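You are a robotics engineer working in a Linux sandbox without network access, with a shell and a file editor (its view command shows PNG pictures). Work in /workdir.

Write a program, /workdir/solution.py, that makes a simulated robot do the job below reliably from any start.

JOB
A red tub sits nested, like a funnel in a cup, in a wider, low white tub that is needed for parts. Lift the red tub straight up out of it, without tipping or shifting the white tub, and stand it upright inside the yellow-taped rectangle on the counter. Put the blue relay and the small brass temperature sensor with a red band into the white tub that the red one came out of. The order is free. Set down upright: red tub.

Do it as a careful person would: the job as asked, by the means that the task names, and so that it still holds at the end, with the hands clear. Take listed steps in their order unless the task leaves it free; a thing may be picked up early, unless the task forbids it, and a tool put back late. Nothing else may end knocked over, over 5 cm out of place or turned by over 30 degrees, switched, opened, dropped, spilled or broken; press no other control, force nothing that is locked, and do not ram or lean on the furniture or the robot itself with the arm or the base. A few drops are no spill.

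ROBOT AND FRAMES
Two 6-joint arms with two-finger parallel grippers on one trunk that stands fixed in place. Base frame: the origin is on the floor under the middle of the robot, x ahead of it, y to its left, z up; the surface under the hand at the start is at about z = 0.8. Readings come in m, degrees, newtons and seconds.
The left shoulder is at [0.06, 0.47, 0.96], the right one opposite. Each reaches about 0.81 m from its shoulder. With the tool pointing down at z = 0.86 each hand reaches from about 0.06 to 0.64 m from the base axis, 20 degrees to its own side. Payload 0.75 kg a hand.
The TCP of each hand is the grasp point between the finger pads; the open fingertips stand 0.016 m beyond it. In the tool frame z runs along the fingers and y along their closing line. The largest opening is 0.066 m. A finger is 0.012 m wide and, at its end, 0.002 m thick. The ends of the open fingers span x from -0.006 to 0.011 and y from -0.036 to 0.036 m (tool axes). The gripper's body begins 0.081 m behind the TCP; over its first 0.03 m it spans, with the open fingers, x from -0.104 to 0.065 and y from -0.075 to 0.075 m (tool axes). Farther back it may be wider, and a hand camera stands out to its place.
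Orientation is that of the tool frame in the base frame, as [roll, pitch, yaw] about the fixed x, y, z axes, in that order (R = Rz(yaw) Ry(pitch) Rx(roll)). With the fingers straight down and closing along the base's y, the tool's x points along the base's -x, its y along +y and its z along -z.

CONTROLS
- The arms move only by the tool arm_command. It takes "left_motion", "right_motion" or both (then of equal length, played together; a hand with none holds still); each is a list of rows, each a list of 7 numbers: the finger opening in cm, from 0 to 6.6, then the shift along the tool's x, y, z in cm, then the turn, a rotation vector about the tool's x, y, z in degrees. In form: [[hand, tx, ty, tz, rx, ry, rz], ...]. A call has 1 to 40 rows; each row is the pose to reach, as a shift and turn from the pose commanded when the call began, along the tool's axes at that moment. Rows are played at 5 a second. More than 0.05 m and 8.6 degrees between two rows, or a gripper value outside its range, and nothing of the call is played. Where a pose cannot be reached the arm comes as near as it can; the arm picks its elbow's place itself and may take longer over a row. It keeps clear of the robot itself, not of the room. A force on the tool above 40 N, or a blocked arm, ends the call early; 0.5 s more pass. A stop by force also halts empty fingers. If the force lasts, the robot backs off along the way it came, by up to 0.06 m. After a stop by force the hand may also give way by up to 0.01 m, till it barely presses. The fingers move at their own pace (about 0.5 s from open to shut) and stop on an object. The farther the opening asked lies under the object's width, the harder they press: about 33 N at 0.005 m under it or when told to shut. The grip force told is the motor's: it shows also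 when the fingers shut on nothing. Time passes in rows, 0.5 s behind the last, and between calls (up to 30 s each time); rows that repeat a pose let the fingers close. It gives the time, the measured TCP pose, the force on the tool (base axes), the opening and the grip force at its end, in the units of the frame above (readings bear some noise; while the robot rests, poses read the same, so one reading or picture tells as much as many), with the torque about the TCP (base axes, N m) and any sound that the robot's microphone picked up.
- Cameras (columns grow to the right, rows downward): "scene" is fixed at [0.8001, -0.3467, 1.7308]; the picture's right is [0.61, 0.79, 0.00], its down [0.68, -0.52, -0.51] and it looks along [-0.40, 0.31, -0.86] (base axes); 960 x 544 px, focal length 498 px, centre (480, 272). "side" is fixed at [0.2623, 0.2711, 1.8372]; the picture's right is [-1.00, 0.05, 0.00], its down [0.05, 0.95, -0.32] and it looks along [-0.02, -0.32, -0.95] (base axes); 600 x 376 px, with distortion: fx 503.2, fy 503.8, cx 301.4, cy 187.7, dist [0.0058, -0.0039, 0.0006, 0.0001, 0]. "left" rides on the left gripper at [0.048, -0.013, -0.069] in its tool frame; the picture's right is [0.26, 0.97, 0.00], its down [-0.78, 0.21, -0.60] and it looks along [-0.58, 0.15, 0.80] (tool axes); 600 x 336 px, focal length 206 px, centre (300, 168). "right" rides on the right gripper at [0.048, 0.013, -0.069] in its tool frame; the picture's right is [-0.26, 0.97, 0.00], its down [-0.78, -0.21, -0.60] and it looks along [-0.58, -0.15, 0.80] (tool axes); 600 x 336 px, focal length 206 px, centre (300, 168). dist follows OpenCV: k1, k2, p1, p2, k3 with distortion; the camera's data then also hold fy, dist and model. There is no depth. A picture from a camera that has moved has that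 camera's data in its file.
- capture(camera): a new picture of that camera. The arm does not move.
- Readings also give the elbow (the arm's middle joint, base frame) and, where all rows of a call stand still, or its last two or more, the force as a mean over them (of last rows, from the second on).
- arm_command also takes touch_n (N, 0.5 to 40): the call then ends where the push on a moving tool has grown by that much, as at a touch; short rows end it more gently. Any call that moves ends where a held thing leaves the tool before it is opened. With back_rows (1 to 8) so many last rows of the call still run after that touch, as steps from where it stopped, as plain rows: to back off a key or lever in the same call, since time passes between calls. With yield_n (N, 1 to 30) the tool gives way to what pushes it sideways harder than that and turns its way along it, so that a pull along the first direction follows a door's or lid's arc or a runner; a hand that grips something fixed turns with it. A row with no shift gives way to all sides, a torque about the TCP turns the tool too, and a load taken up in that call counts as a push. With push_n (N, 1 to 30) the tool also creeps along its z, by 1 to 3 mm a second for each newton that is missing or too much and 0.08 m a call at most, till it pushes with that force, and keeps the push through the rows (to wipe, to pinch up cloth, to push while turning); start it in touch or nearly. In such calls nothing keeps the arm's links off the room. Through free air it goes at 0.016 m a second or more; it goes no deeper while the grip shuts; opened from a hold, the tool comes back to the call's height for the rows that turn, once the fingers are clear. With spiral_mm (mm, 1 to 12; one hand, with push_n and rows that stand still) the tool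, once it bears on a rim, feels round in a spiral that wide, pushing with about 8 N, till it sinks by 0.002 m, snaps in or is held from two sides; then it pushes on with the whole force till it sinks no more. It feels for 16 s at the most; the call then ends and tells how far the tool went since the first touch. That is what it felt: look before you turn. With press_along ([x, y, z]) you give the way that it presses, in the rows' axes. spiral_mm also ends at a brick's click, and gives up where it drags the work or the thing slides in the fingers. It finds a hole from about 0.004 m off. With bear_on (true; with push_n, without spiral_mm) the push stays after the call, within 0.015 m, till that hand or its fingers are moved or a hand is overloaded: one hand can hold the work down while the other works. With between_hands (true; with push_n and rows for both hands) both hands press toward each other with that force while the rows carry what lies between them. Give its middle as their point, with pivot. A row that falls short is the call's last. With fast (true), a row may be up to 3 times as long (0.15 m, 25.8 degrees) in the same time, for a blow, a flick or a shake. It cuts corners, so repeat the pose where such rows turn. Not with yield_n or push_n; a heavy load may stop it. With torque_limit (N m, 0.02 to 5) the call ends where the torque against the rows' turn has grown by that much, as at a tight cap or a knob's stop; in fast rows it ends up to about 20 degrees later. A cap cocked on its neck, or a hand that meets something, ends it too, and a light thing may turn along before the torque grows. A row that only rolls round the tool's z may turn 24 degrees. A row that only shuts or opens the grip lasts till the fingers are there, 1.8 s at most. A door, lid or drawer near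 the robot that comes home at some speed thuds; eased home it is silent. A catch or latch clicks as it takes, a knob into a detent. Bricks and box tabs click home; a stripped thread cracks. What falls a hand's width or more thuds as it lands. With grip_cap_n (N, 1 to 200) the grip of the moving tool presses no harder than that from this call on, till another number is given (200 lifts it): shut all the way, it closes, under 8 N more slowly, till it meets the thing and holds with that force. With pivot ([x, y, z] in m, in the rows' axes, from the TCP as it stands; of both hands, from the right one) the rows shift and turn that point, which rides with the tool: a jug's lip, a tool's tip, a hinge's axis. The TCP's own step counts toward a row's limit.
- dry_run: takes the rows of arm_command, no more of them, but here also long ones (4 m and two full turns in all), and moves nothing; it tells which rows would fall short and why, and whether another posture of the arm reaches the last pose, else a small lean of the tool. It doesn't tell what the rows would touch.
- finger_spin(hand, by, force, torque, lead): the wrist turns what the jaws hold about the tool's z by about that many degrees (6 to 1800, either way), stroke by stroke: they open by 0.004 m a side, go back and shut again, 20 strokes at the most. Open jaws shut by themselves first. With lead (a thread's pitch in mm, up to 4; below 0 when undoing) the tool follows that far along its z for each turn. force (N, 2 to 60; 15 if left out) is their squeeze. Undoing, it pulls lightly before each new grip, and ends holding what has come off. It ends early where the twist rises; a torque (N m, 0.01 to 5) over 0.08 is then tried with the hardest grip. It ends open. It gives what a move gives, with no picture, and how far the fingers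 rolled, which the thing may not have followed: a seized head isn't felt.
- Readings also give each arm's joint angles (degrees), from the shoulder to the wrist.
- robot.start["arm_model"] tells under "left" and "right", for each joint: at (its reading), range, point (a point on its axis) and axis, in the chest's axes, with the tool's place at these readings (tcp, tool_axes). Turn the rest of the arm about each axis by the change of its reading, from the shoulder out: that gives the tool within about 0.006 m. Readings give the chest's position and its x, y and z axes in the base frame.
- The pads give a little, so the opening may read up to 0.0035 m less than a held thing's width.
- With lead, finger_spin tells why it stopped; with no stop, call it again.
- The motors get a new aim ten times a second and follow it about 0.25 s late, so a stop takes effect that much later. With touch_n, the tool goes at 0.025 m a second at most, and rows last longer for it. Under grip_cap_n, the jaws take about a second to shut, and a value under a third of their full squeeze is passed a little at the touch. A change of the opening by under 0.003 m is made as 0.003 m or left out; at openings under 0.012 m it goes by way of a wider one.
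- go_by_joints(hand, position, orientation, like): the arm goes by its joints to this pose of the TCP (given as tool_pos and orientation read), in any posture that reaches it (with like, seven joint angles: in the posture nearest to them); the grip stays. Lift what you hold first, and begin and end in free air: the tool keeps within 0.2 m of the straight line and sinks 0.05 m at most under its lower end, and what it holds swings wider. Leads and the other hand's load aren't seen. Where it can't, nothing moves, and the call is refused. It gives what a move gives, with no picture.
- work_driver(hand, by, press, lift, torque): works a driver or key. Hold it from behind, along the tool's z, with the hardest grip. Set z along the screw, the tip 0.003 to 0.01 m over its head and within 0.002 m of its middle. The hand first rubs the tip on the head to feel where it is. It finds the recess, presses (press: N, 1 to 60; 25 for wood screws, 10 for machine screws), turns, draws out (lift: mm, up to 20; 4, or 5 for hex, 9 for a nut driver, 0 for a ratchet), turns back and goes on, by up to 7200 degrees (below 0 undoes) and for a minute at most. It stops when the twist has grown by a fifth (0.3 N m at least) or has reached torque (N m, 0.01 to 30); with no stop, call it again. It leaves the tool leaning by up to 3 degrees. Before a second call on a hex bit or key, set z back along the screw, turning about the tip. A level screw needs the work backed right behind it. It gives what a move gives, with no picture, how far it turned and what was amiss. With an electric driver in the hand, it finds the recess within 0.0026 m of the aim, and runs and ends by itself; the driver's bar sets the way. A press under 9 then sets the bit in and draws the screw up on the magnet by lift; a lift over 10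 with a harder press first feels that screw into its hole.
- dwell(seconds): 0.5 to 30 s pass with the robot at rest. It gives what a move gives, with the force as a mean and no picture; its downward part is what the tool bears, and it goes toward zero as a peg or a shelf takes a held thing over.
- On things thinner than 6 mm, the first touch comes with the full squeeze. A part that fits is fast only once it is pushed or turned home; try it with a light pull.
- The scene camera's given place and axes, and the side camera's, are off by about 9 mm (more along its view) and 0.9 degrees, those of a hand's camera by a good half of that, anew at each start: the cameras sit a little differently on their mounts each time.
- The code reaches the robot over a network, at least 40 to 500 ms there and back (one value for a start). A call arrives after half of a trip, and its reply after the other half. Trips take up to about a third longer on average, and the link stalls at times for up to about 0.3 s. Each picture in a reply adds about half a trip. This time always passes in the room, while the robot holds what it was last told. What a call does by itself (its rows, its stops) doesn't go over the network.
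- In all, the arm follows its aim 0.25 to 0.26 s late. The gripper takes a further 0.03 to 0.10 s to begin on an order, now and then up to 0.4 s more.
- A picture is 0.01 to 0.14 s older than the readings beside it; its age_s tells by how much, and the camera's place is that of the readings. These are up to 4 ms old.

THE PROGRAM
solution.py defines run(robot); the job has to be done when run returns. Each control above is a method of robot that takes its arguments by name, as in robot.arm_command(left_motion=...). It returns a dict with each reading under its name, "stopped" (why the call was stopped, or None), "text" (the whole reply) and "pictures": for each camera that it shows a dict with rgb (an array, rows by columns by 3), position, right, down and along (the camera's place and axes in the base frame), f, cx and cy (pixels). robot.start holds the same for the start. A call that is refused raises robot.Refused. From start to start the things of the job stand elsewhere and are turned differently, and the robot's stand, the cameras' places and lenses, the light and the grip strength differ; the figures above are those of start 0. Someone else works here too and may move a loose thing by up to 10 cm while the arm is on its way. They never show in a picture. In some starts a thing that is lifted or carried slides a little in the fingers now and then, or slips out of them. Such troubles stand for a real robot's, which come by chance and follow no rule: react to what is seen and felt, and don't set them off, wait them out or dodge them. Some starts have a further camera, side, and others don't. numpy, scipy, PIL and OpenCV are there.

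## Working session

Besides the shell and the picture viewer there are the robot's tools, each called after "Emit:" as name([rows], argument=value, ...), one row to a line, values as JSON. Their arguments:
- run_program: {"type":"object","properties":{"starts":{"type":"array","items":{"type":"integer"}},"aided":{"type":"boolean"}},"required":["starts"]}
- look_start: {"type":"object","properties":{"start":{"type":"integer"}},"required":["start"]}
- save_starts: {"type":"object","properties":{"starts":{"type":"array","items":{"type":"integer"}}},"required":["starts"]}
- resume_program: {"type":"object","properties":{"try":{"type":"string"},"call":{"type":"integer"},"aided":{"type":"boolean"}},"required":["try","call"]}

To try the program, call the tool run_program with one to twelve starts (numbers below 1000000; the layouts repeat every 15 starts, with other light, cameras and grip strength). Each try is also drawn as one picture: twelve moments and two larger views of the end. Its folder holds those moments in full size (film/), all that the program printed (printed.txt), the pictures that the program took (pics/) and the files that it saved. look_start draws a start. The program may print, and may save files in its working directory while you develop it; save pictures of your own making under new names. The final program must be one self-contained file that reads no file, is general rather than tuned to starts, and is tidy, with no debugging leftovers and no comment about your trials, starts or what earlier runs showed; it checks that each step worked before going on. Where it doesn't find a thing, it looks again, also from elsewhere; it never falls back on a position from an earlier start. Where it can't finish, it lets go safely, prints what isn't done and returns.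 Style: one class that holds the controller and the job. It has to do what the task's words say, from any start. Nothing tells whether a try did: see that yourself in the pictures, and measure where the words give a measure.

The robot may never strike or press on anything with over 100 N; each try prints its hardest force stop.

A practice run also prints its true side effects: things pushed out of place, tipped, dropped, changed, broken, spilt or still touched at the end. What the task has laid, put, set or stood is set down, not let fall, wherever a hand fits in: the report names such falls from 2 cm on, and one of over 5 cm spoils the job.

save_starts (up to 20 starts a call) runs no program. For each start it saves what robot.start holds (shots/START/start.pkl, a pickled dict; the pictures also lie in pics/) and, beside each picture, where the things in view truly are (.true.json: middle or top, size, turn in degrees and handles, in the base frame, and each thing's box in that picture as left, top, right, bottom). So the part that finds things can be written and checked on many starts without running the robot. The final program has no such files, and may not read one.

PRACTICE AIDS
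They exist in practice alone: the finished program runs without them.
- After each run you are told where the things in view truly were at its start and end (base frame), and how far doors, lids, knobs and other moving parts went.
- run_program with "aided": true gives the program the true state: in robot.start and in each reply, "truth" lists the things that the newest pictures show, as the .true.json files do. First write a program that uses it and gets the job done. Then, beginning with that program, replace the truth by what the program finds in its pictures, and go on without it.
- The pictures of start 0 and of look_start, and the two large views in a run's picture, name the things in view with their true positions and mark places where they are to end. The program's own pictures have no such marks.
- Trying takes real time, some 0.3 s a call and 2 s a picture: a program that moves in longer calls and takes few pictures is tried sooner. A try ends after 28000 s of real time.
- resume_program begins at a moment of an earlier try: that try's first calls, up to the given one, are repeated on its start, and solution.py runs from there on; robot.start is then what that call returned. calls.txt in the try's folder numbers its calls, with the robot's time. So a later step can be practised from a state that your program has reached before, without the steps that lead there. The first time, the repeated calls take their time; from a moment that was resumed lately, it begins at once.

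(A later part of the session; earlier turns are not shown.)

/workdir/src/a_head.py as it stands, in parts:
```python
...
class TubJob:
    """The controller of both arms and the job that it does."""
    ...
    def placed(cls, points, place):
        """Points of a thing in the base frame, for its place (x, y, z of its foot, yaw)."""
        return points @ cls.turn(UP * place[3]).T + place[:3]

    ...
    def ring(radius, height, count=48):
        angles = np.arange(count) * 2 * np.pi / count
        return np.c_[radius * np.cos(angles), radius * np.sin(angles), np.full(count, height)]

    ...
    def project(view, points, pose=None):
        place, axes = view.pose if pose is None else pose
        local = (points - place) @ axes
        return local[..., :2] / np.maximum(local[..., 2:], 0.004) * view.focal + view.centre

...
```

View /workdir/pics/s1.png

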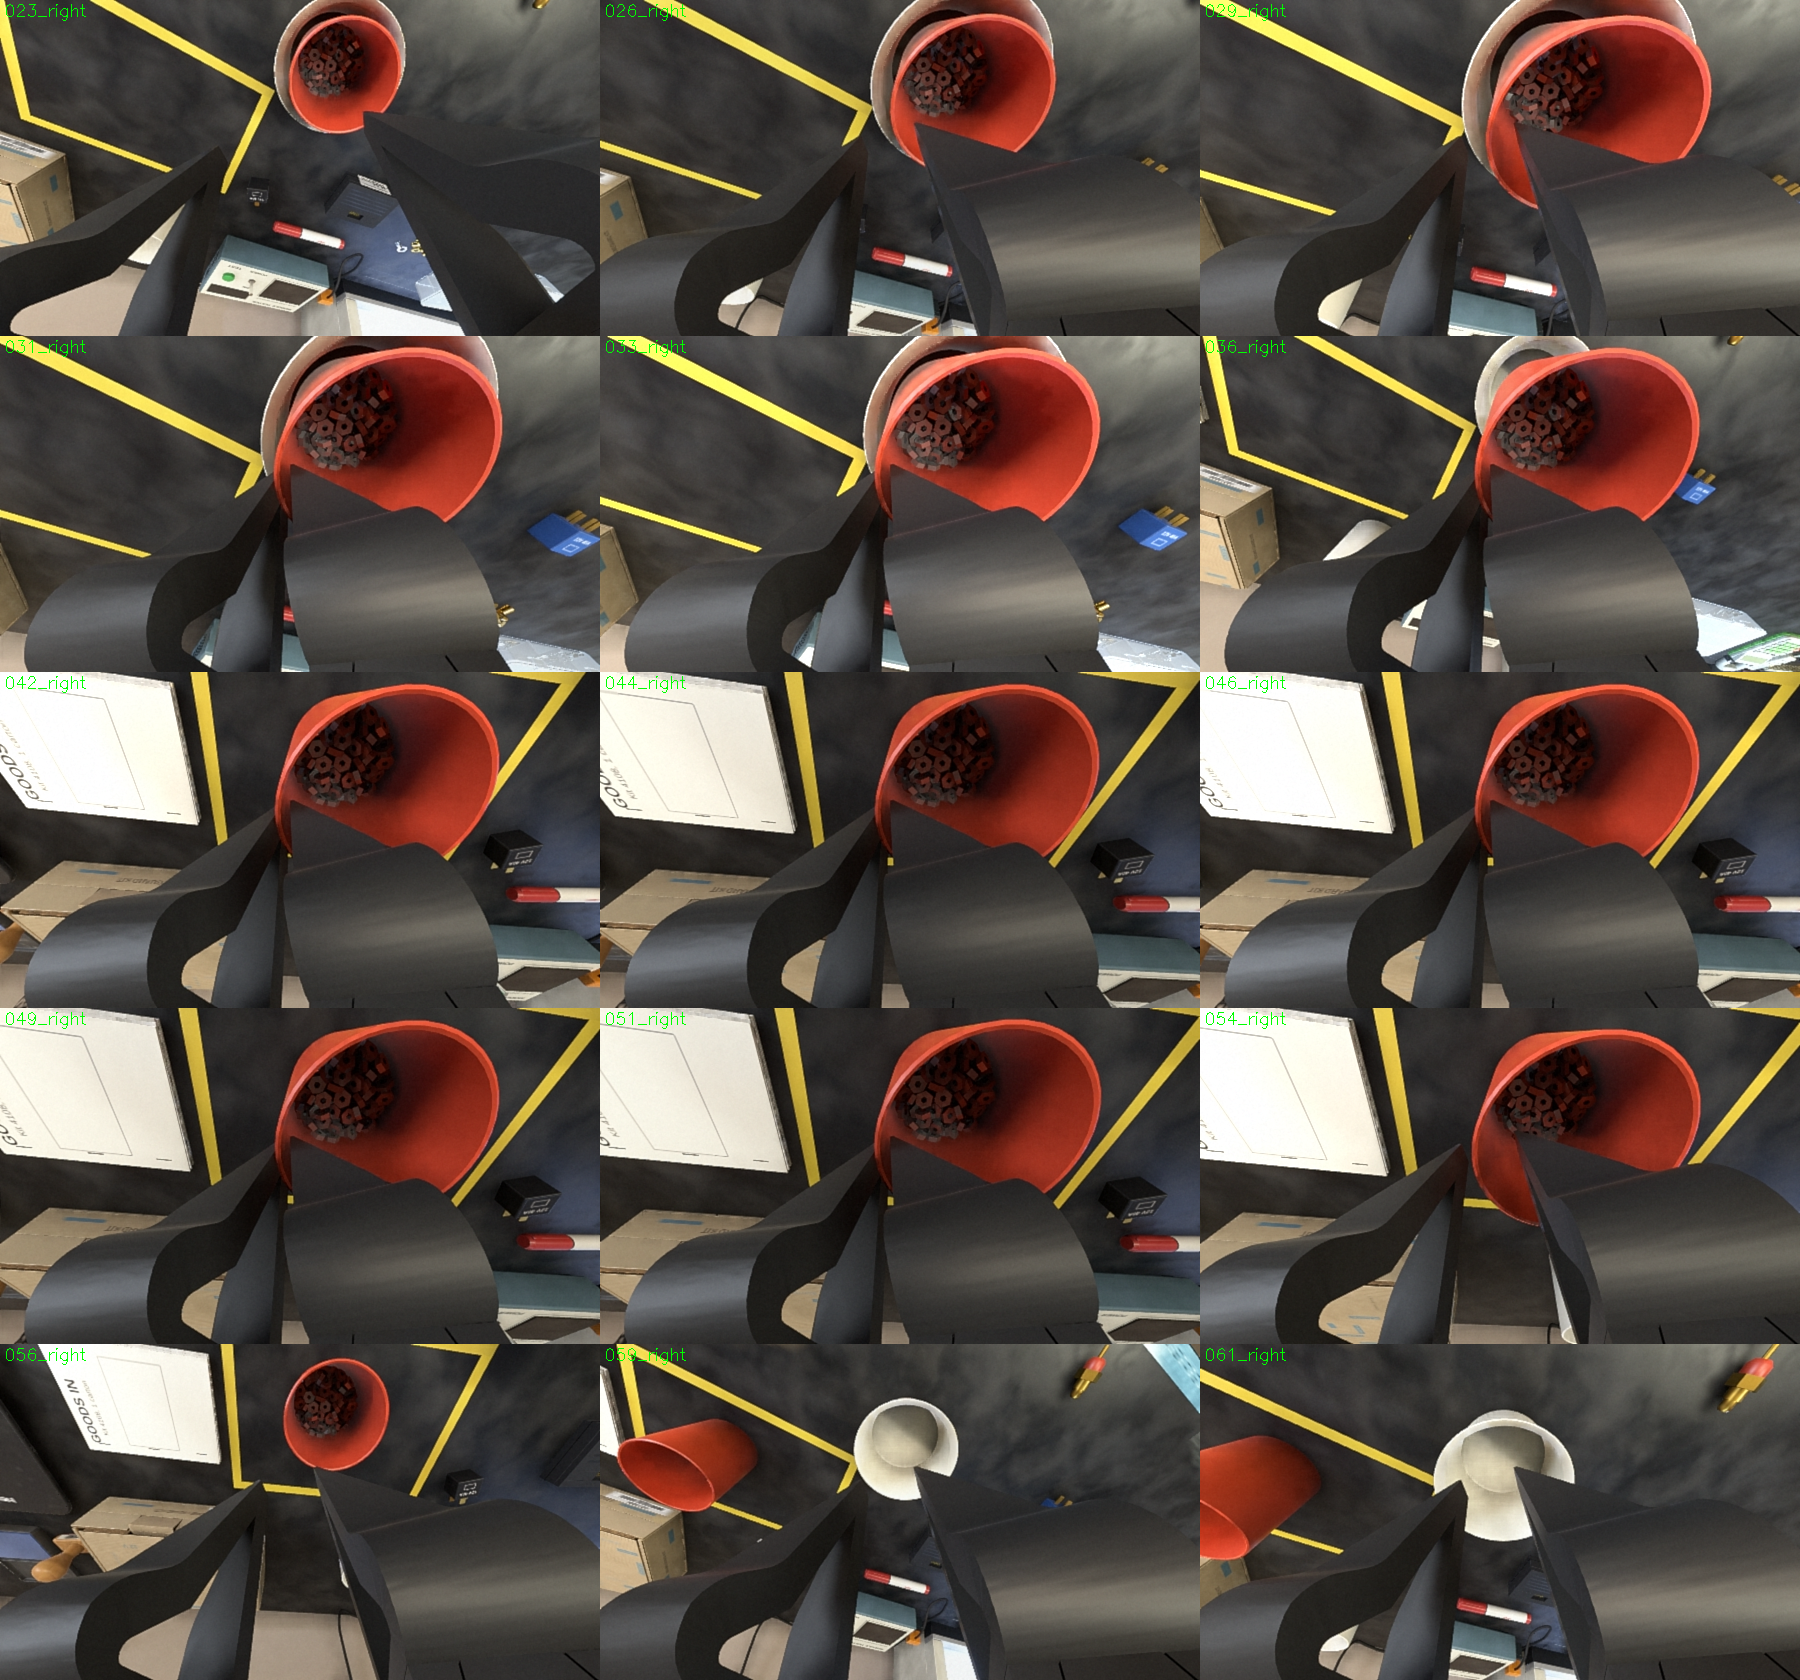

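View /workdir/pics/s2.png

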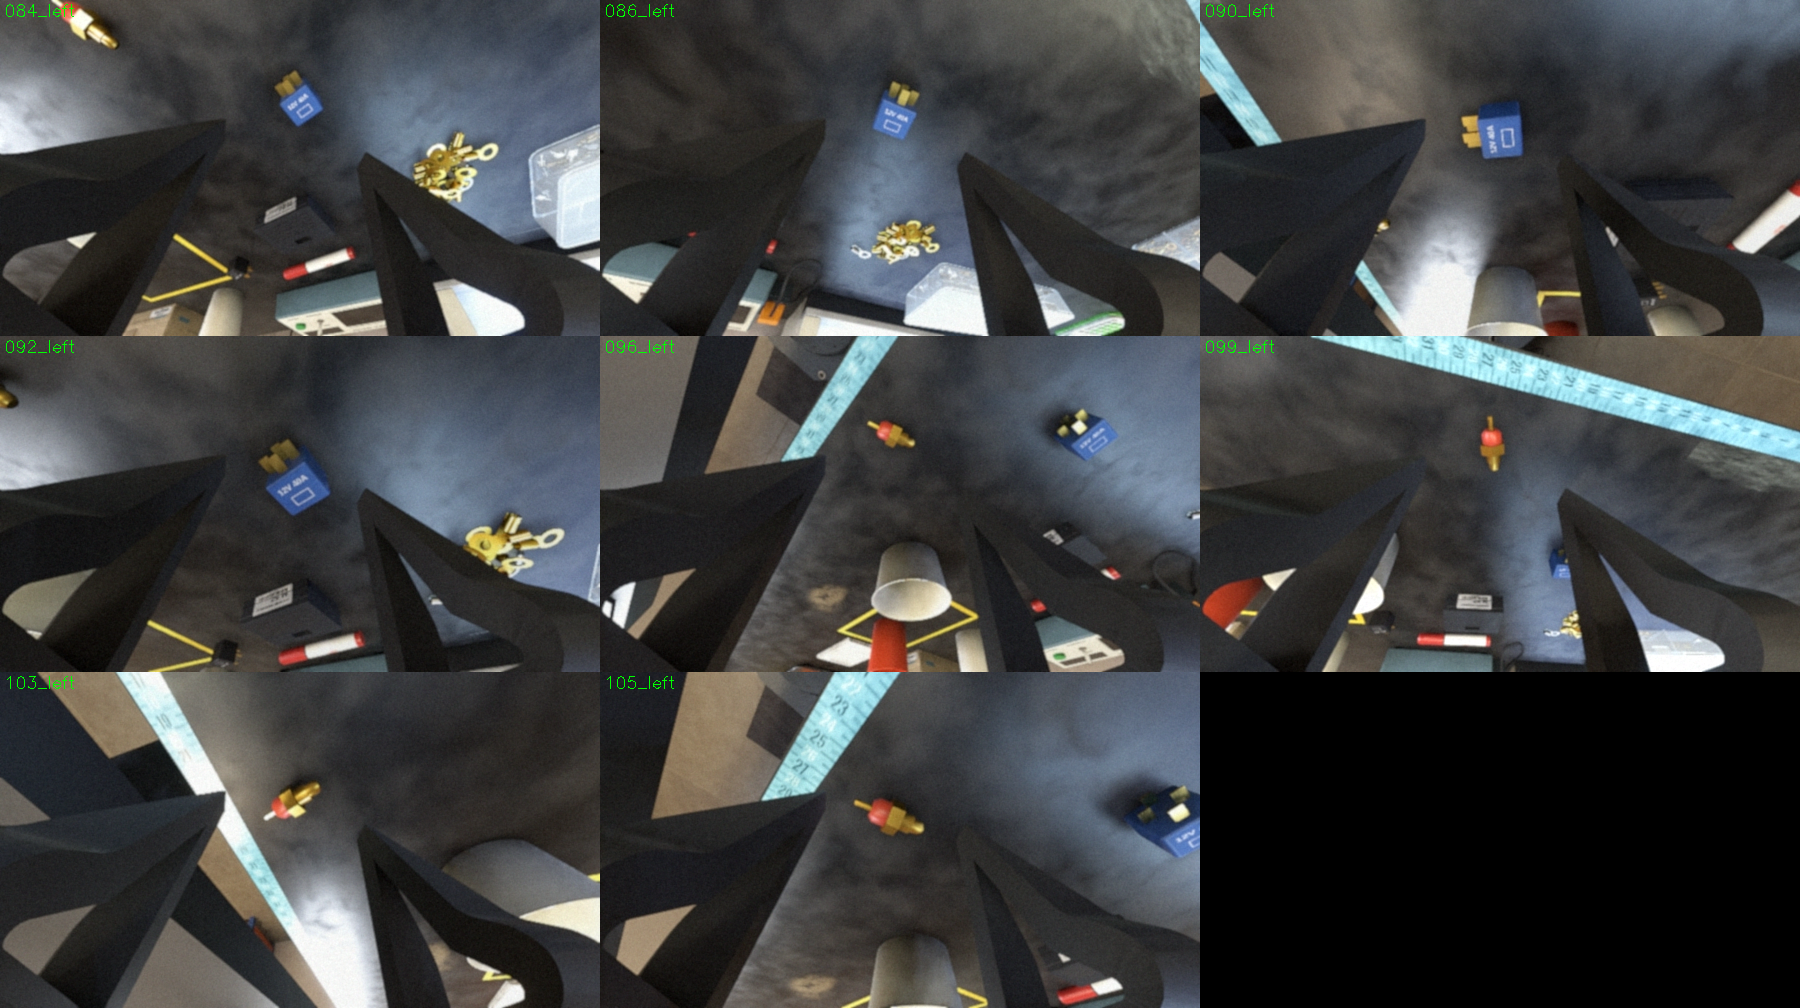

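View /workdir/pics/s3.png

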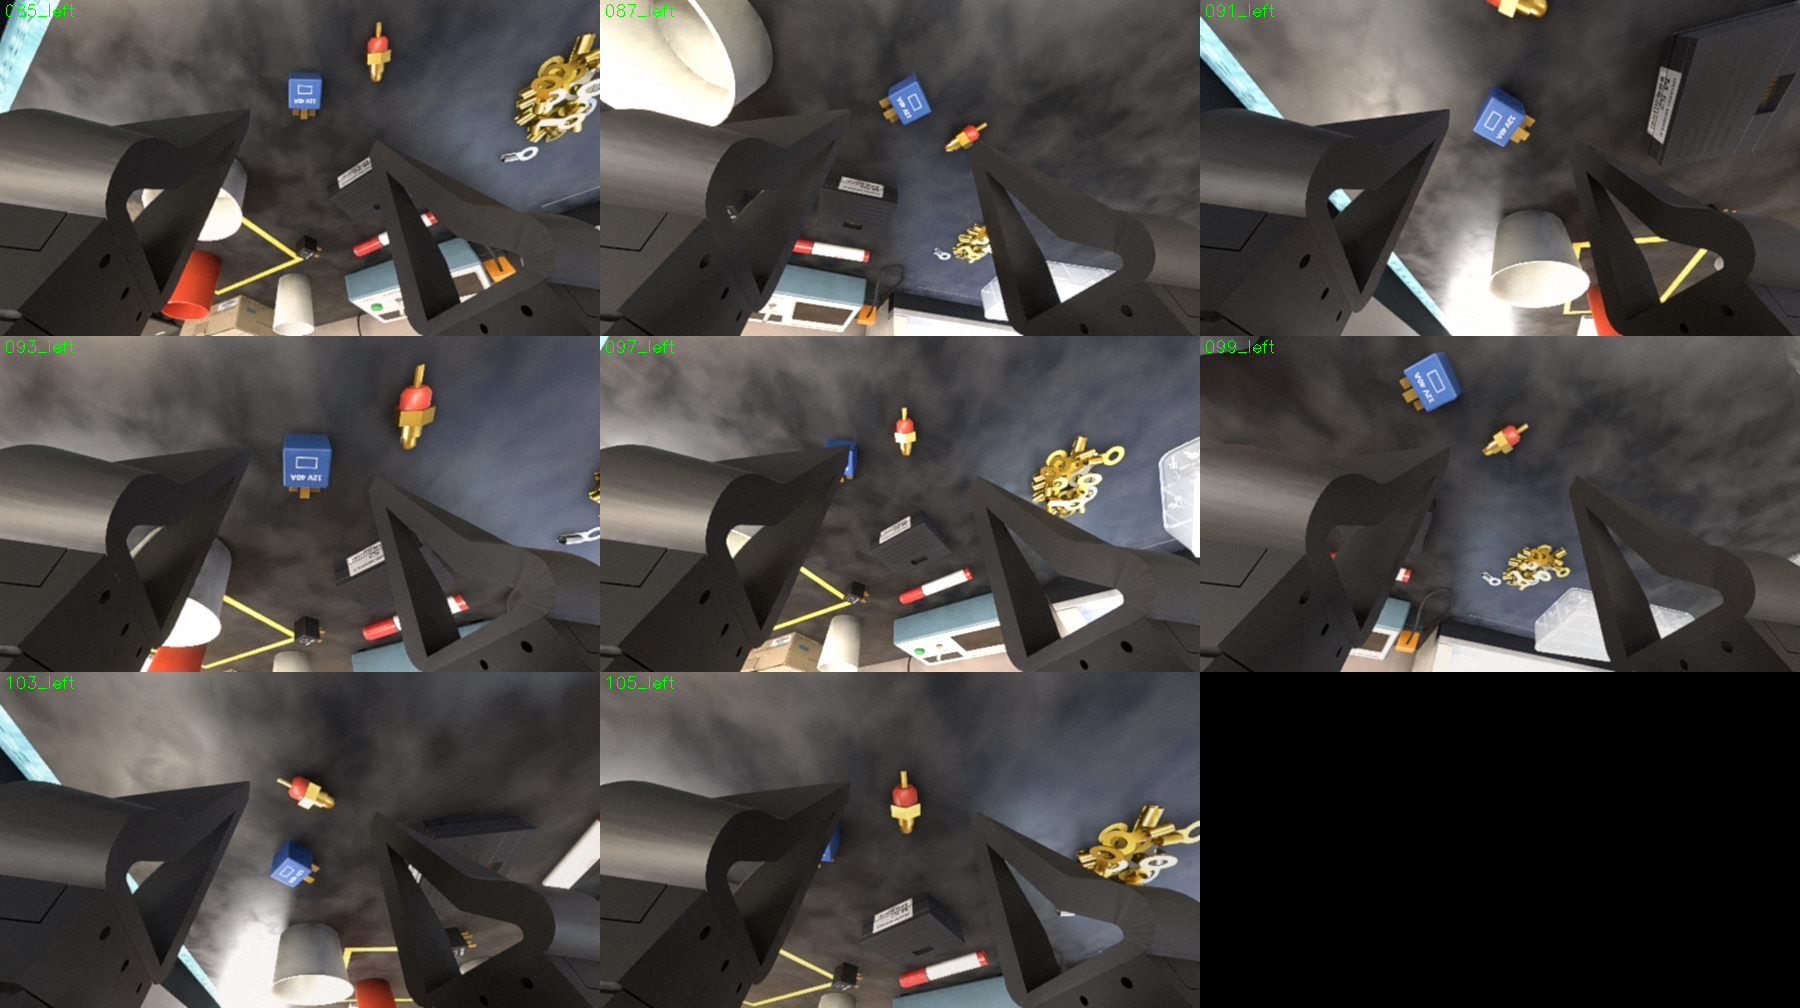

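```bash
cd /workdir && cat > dev/lv.py <<'E'
import pickle,sys,numpy as np,cv2,importlib.util
from types import SimpleNamespace
sys.path.insert(0,'/workdir/dev')
np.set_printoptions(precision=4,suppress=True,linewidth=200)
def module(path):
    g={}; exec(compile(open(path).read(),path,'exec'),g); return SimpleNamespace(**g)
def load(run,M):
    L=pickle.load(open(f'/workdir/runs/{run}/log.pkl','rb'))
    st=dict(L['start'],pictures={k:None for k in list(L['fixed'])+['left','right']})
    j=M.TubJob(SimpleNamespace(start=st)); j.tape=L['tape']; j.fixed=L['fixed']
    for h in L['arms']: j.arms[h].errors=L['arms'][h]
    V=[]
    for d in L['views']:
        v=SimpleNamespace(**d); v.rgb=np.float32(v.rgb); V.append(v)
    return j,V,L
E
cat > dev/t2.py <<'E'
from lv import *
M=module('/workdir/src/a_head.py')
rows=[]
for run in('005_start2','005_start7'):
    j,V,L=load(run,M)
    T=L['start']['truth']
    LV=[v for v in V if v.name=='left'][-8:]
    for name,vs in(('relay',LV[:4]),('temperature sensor',LV[4:])):
        t=sorted([x for x in T if x['name']==name],key=lambda x:x['centre'][0])[0]; print(t)
        row=[]
        for v in vs:
            c=np.array(t['centre']); uv=j.project(v,c); S=7
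            A=np.array([[S,0,224-S*uv[0]],[0,S,224-S*uv[1]]])
            im=cv2.warpAffine(np.uint8(v.rgb[...,::-1]),A,(448,448),flags=cv2.INTER_CUBIC)
            h=np.array(t['size'])/2; B=np.array([[x,y,z] for x in(-1,1) for y in(-1,1) for z in(-1,1)])*h
            P=j.project(v,j.placed(B,np.r_[c,np.radians(t['yaw'])]))*S+A[:,2]
            for a in range(8):
                for b in(1,2,4):
                    if not a&b: cv2.line(im,tuple(np.int32(P[a]).tolist()),tuple(np.int32(P[a|b]).tolist()),(0,255,0) if not (a&2) else (255,0,255),1)
            row.append(im)
        rows.append(np.hstack(row))
cv2.imwrite('/workdir/pics/t2.png',np.vstack(rows))
E
cd dev && python t2.py
```

```text
{'name': 'relay', 'centre': [0.429, 0.139, 0.813], 'size': [0.028, 0.037, 0.026], 'yaw': 99.0, 'tilt': 0, 'foot_top_z': [0.8, 0.826]}
{'name': 'temperature sensor', 'centre': [0.306, 0.024, 0.809], 'size': [0.021, 0.044, 0.018], 'yaw': 107.0, 'tilt': 0, 'foot_top_z': [0.8, 0.818]}
{'name': 'relay', 'centre': [0.388, 0.053, 0.813], 'size': [0.028, 0.037, 0.026], 'yaw': -129.0, 'tilt': 0, 'foot_top_z': [0.8, 0.826]}
{'name': 'temperature sensor', 'centre': [0.398, 0.123, 0.809], 'size': [0.021, 0.044, 0.018], 'yaw': 62.0, 'tilt': 0, 'foot_top_z': [0.8, 0.818]}
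```

View /workdir/pics/t2.png

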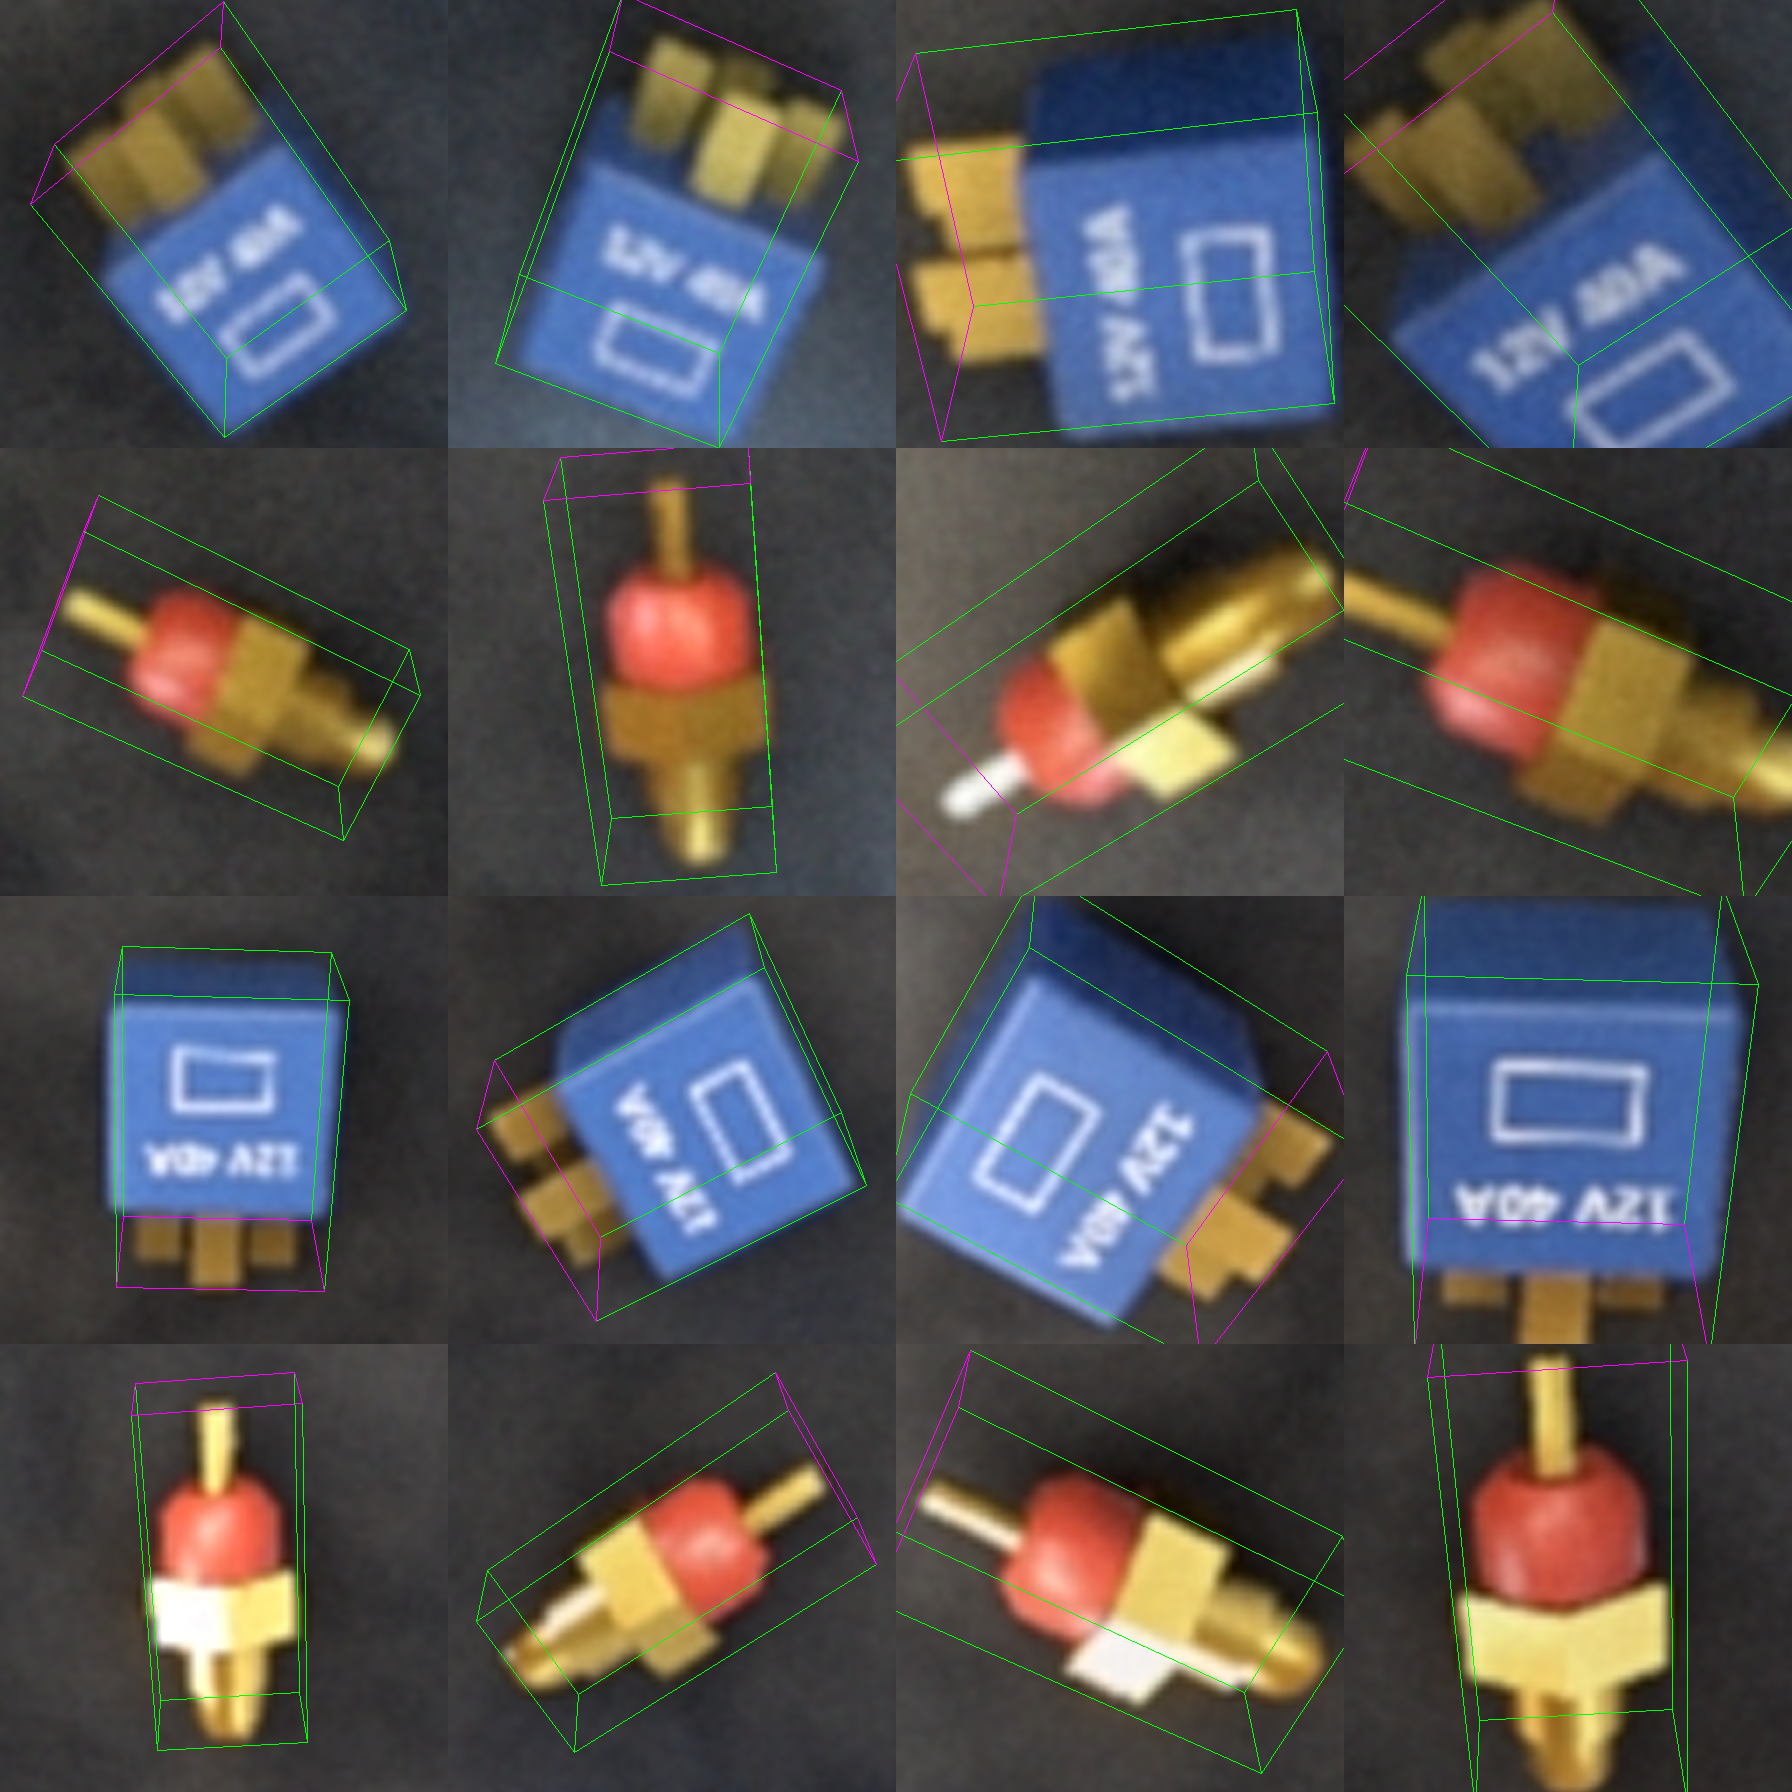

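```bash
cd /workdir && cat > dev/t3.py <<'E'
from lv import *
M=module('/workdir/src/a_head.py')
rows=[]
for run in('005_start2','005_start7'):
    j,V,L=load(run,M)
    T=L['start']['truth']
    LV=[v for v in V if v.name=='left'][-8:]
    row=[]
    for name,vs,z in(('relay',LV[1:2],0.013),('temperature sensor',[LV[5],LV[6],LV[7]],0)):
        t=sorted([x for x in T if x['name']==name],key=lambda x:x['centre'][0])[0]
        for v in vs:
            c=np.array(t['centre']); S=8
            g=(np.arange(448)-224)/S/1000; X,Y=np.meshgrid(g,g)
            P=j.placed(np.dstack([Y,X,0*X+z]),np.r_[c,np.radians(t['yaw'])])
            uv=np.float32(j.project(v,P)); im=cv2.remap(np.uint8(v.rgb[...,::-1]),uv[...,0],uv[...,1],cv2.INTER_CUBIC)
            for k in range(-25,26,5):
                im[224+k*S,::4]=(0,255,0) if k else (255,255,255); im[::4,224+k*S]=(0,255,0) if k else (255,255,255)
            row.append(im)
    rows.append(np.hstack(row))
    # tubs
    row=[]
    RV=[v for v in V if v.name=='right']
    def tub(v,c,r,rf,h,S):
        uv=j.project(v,np.r_[c,0.8+h/2]); A=np.array([[S,0,224-S*uv[0]],[0,S,224-S*uv[1]]])
        im=cv2.warpAffine(np.uint8(v.rgb[...,::-1]),A,(448,448),flags=cv2.INTER_CUBIC)
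        for rr,z in((r,h),(r-0.002,h),(rf,0)):
            for p in j.project(v,j.ring(rr,0.8+z,36)+np.r_[c,0])*S+A[:,2]: cv2.circle(im,tuple(np.int32(np.round(p)).tolist()),1,(0,255,0),-1)
        return im
    tr=RV[-2].truth; w=[x for x in tr if x['name']=='plastic tub'][0]['centre'][:2]; r=[x for x in tr if x['name']=='tub of nuts'][0]['centre'][:2]
    rows.append(np.hstack([tub(RV[-2],w,.049,.043,.067,3.8),tub(LV[2],w,.049,.043,.067,3.5),tub(RV[-3],r,.037,.032,.085,3.6),tub(RV[-2],r,.037,.032,.085,2.6)]))
cv2.imwrite('/workdir/pics/t2.png',np.vstack(rows))
E
cd dev && python t3.py
```

```text
(no output)
```

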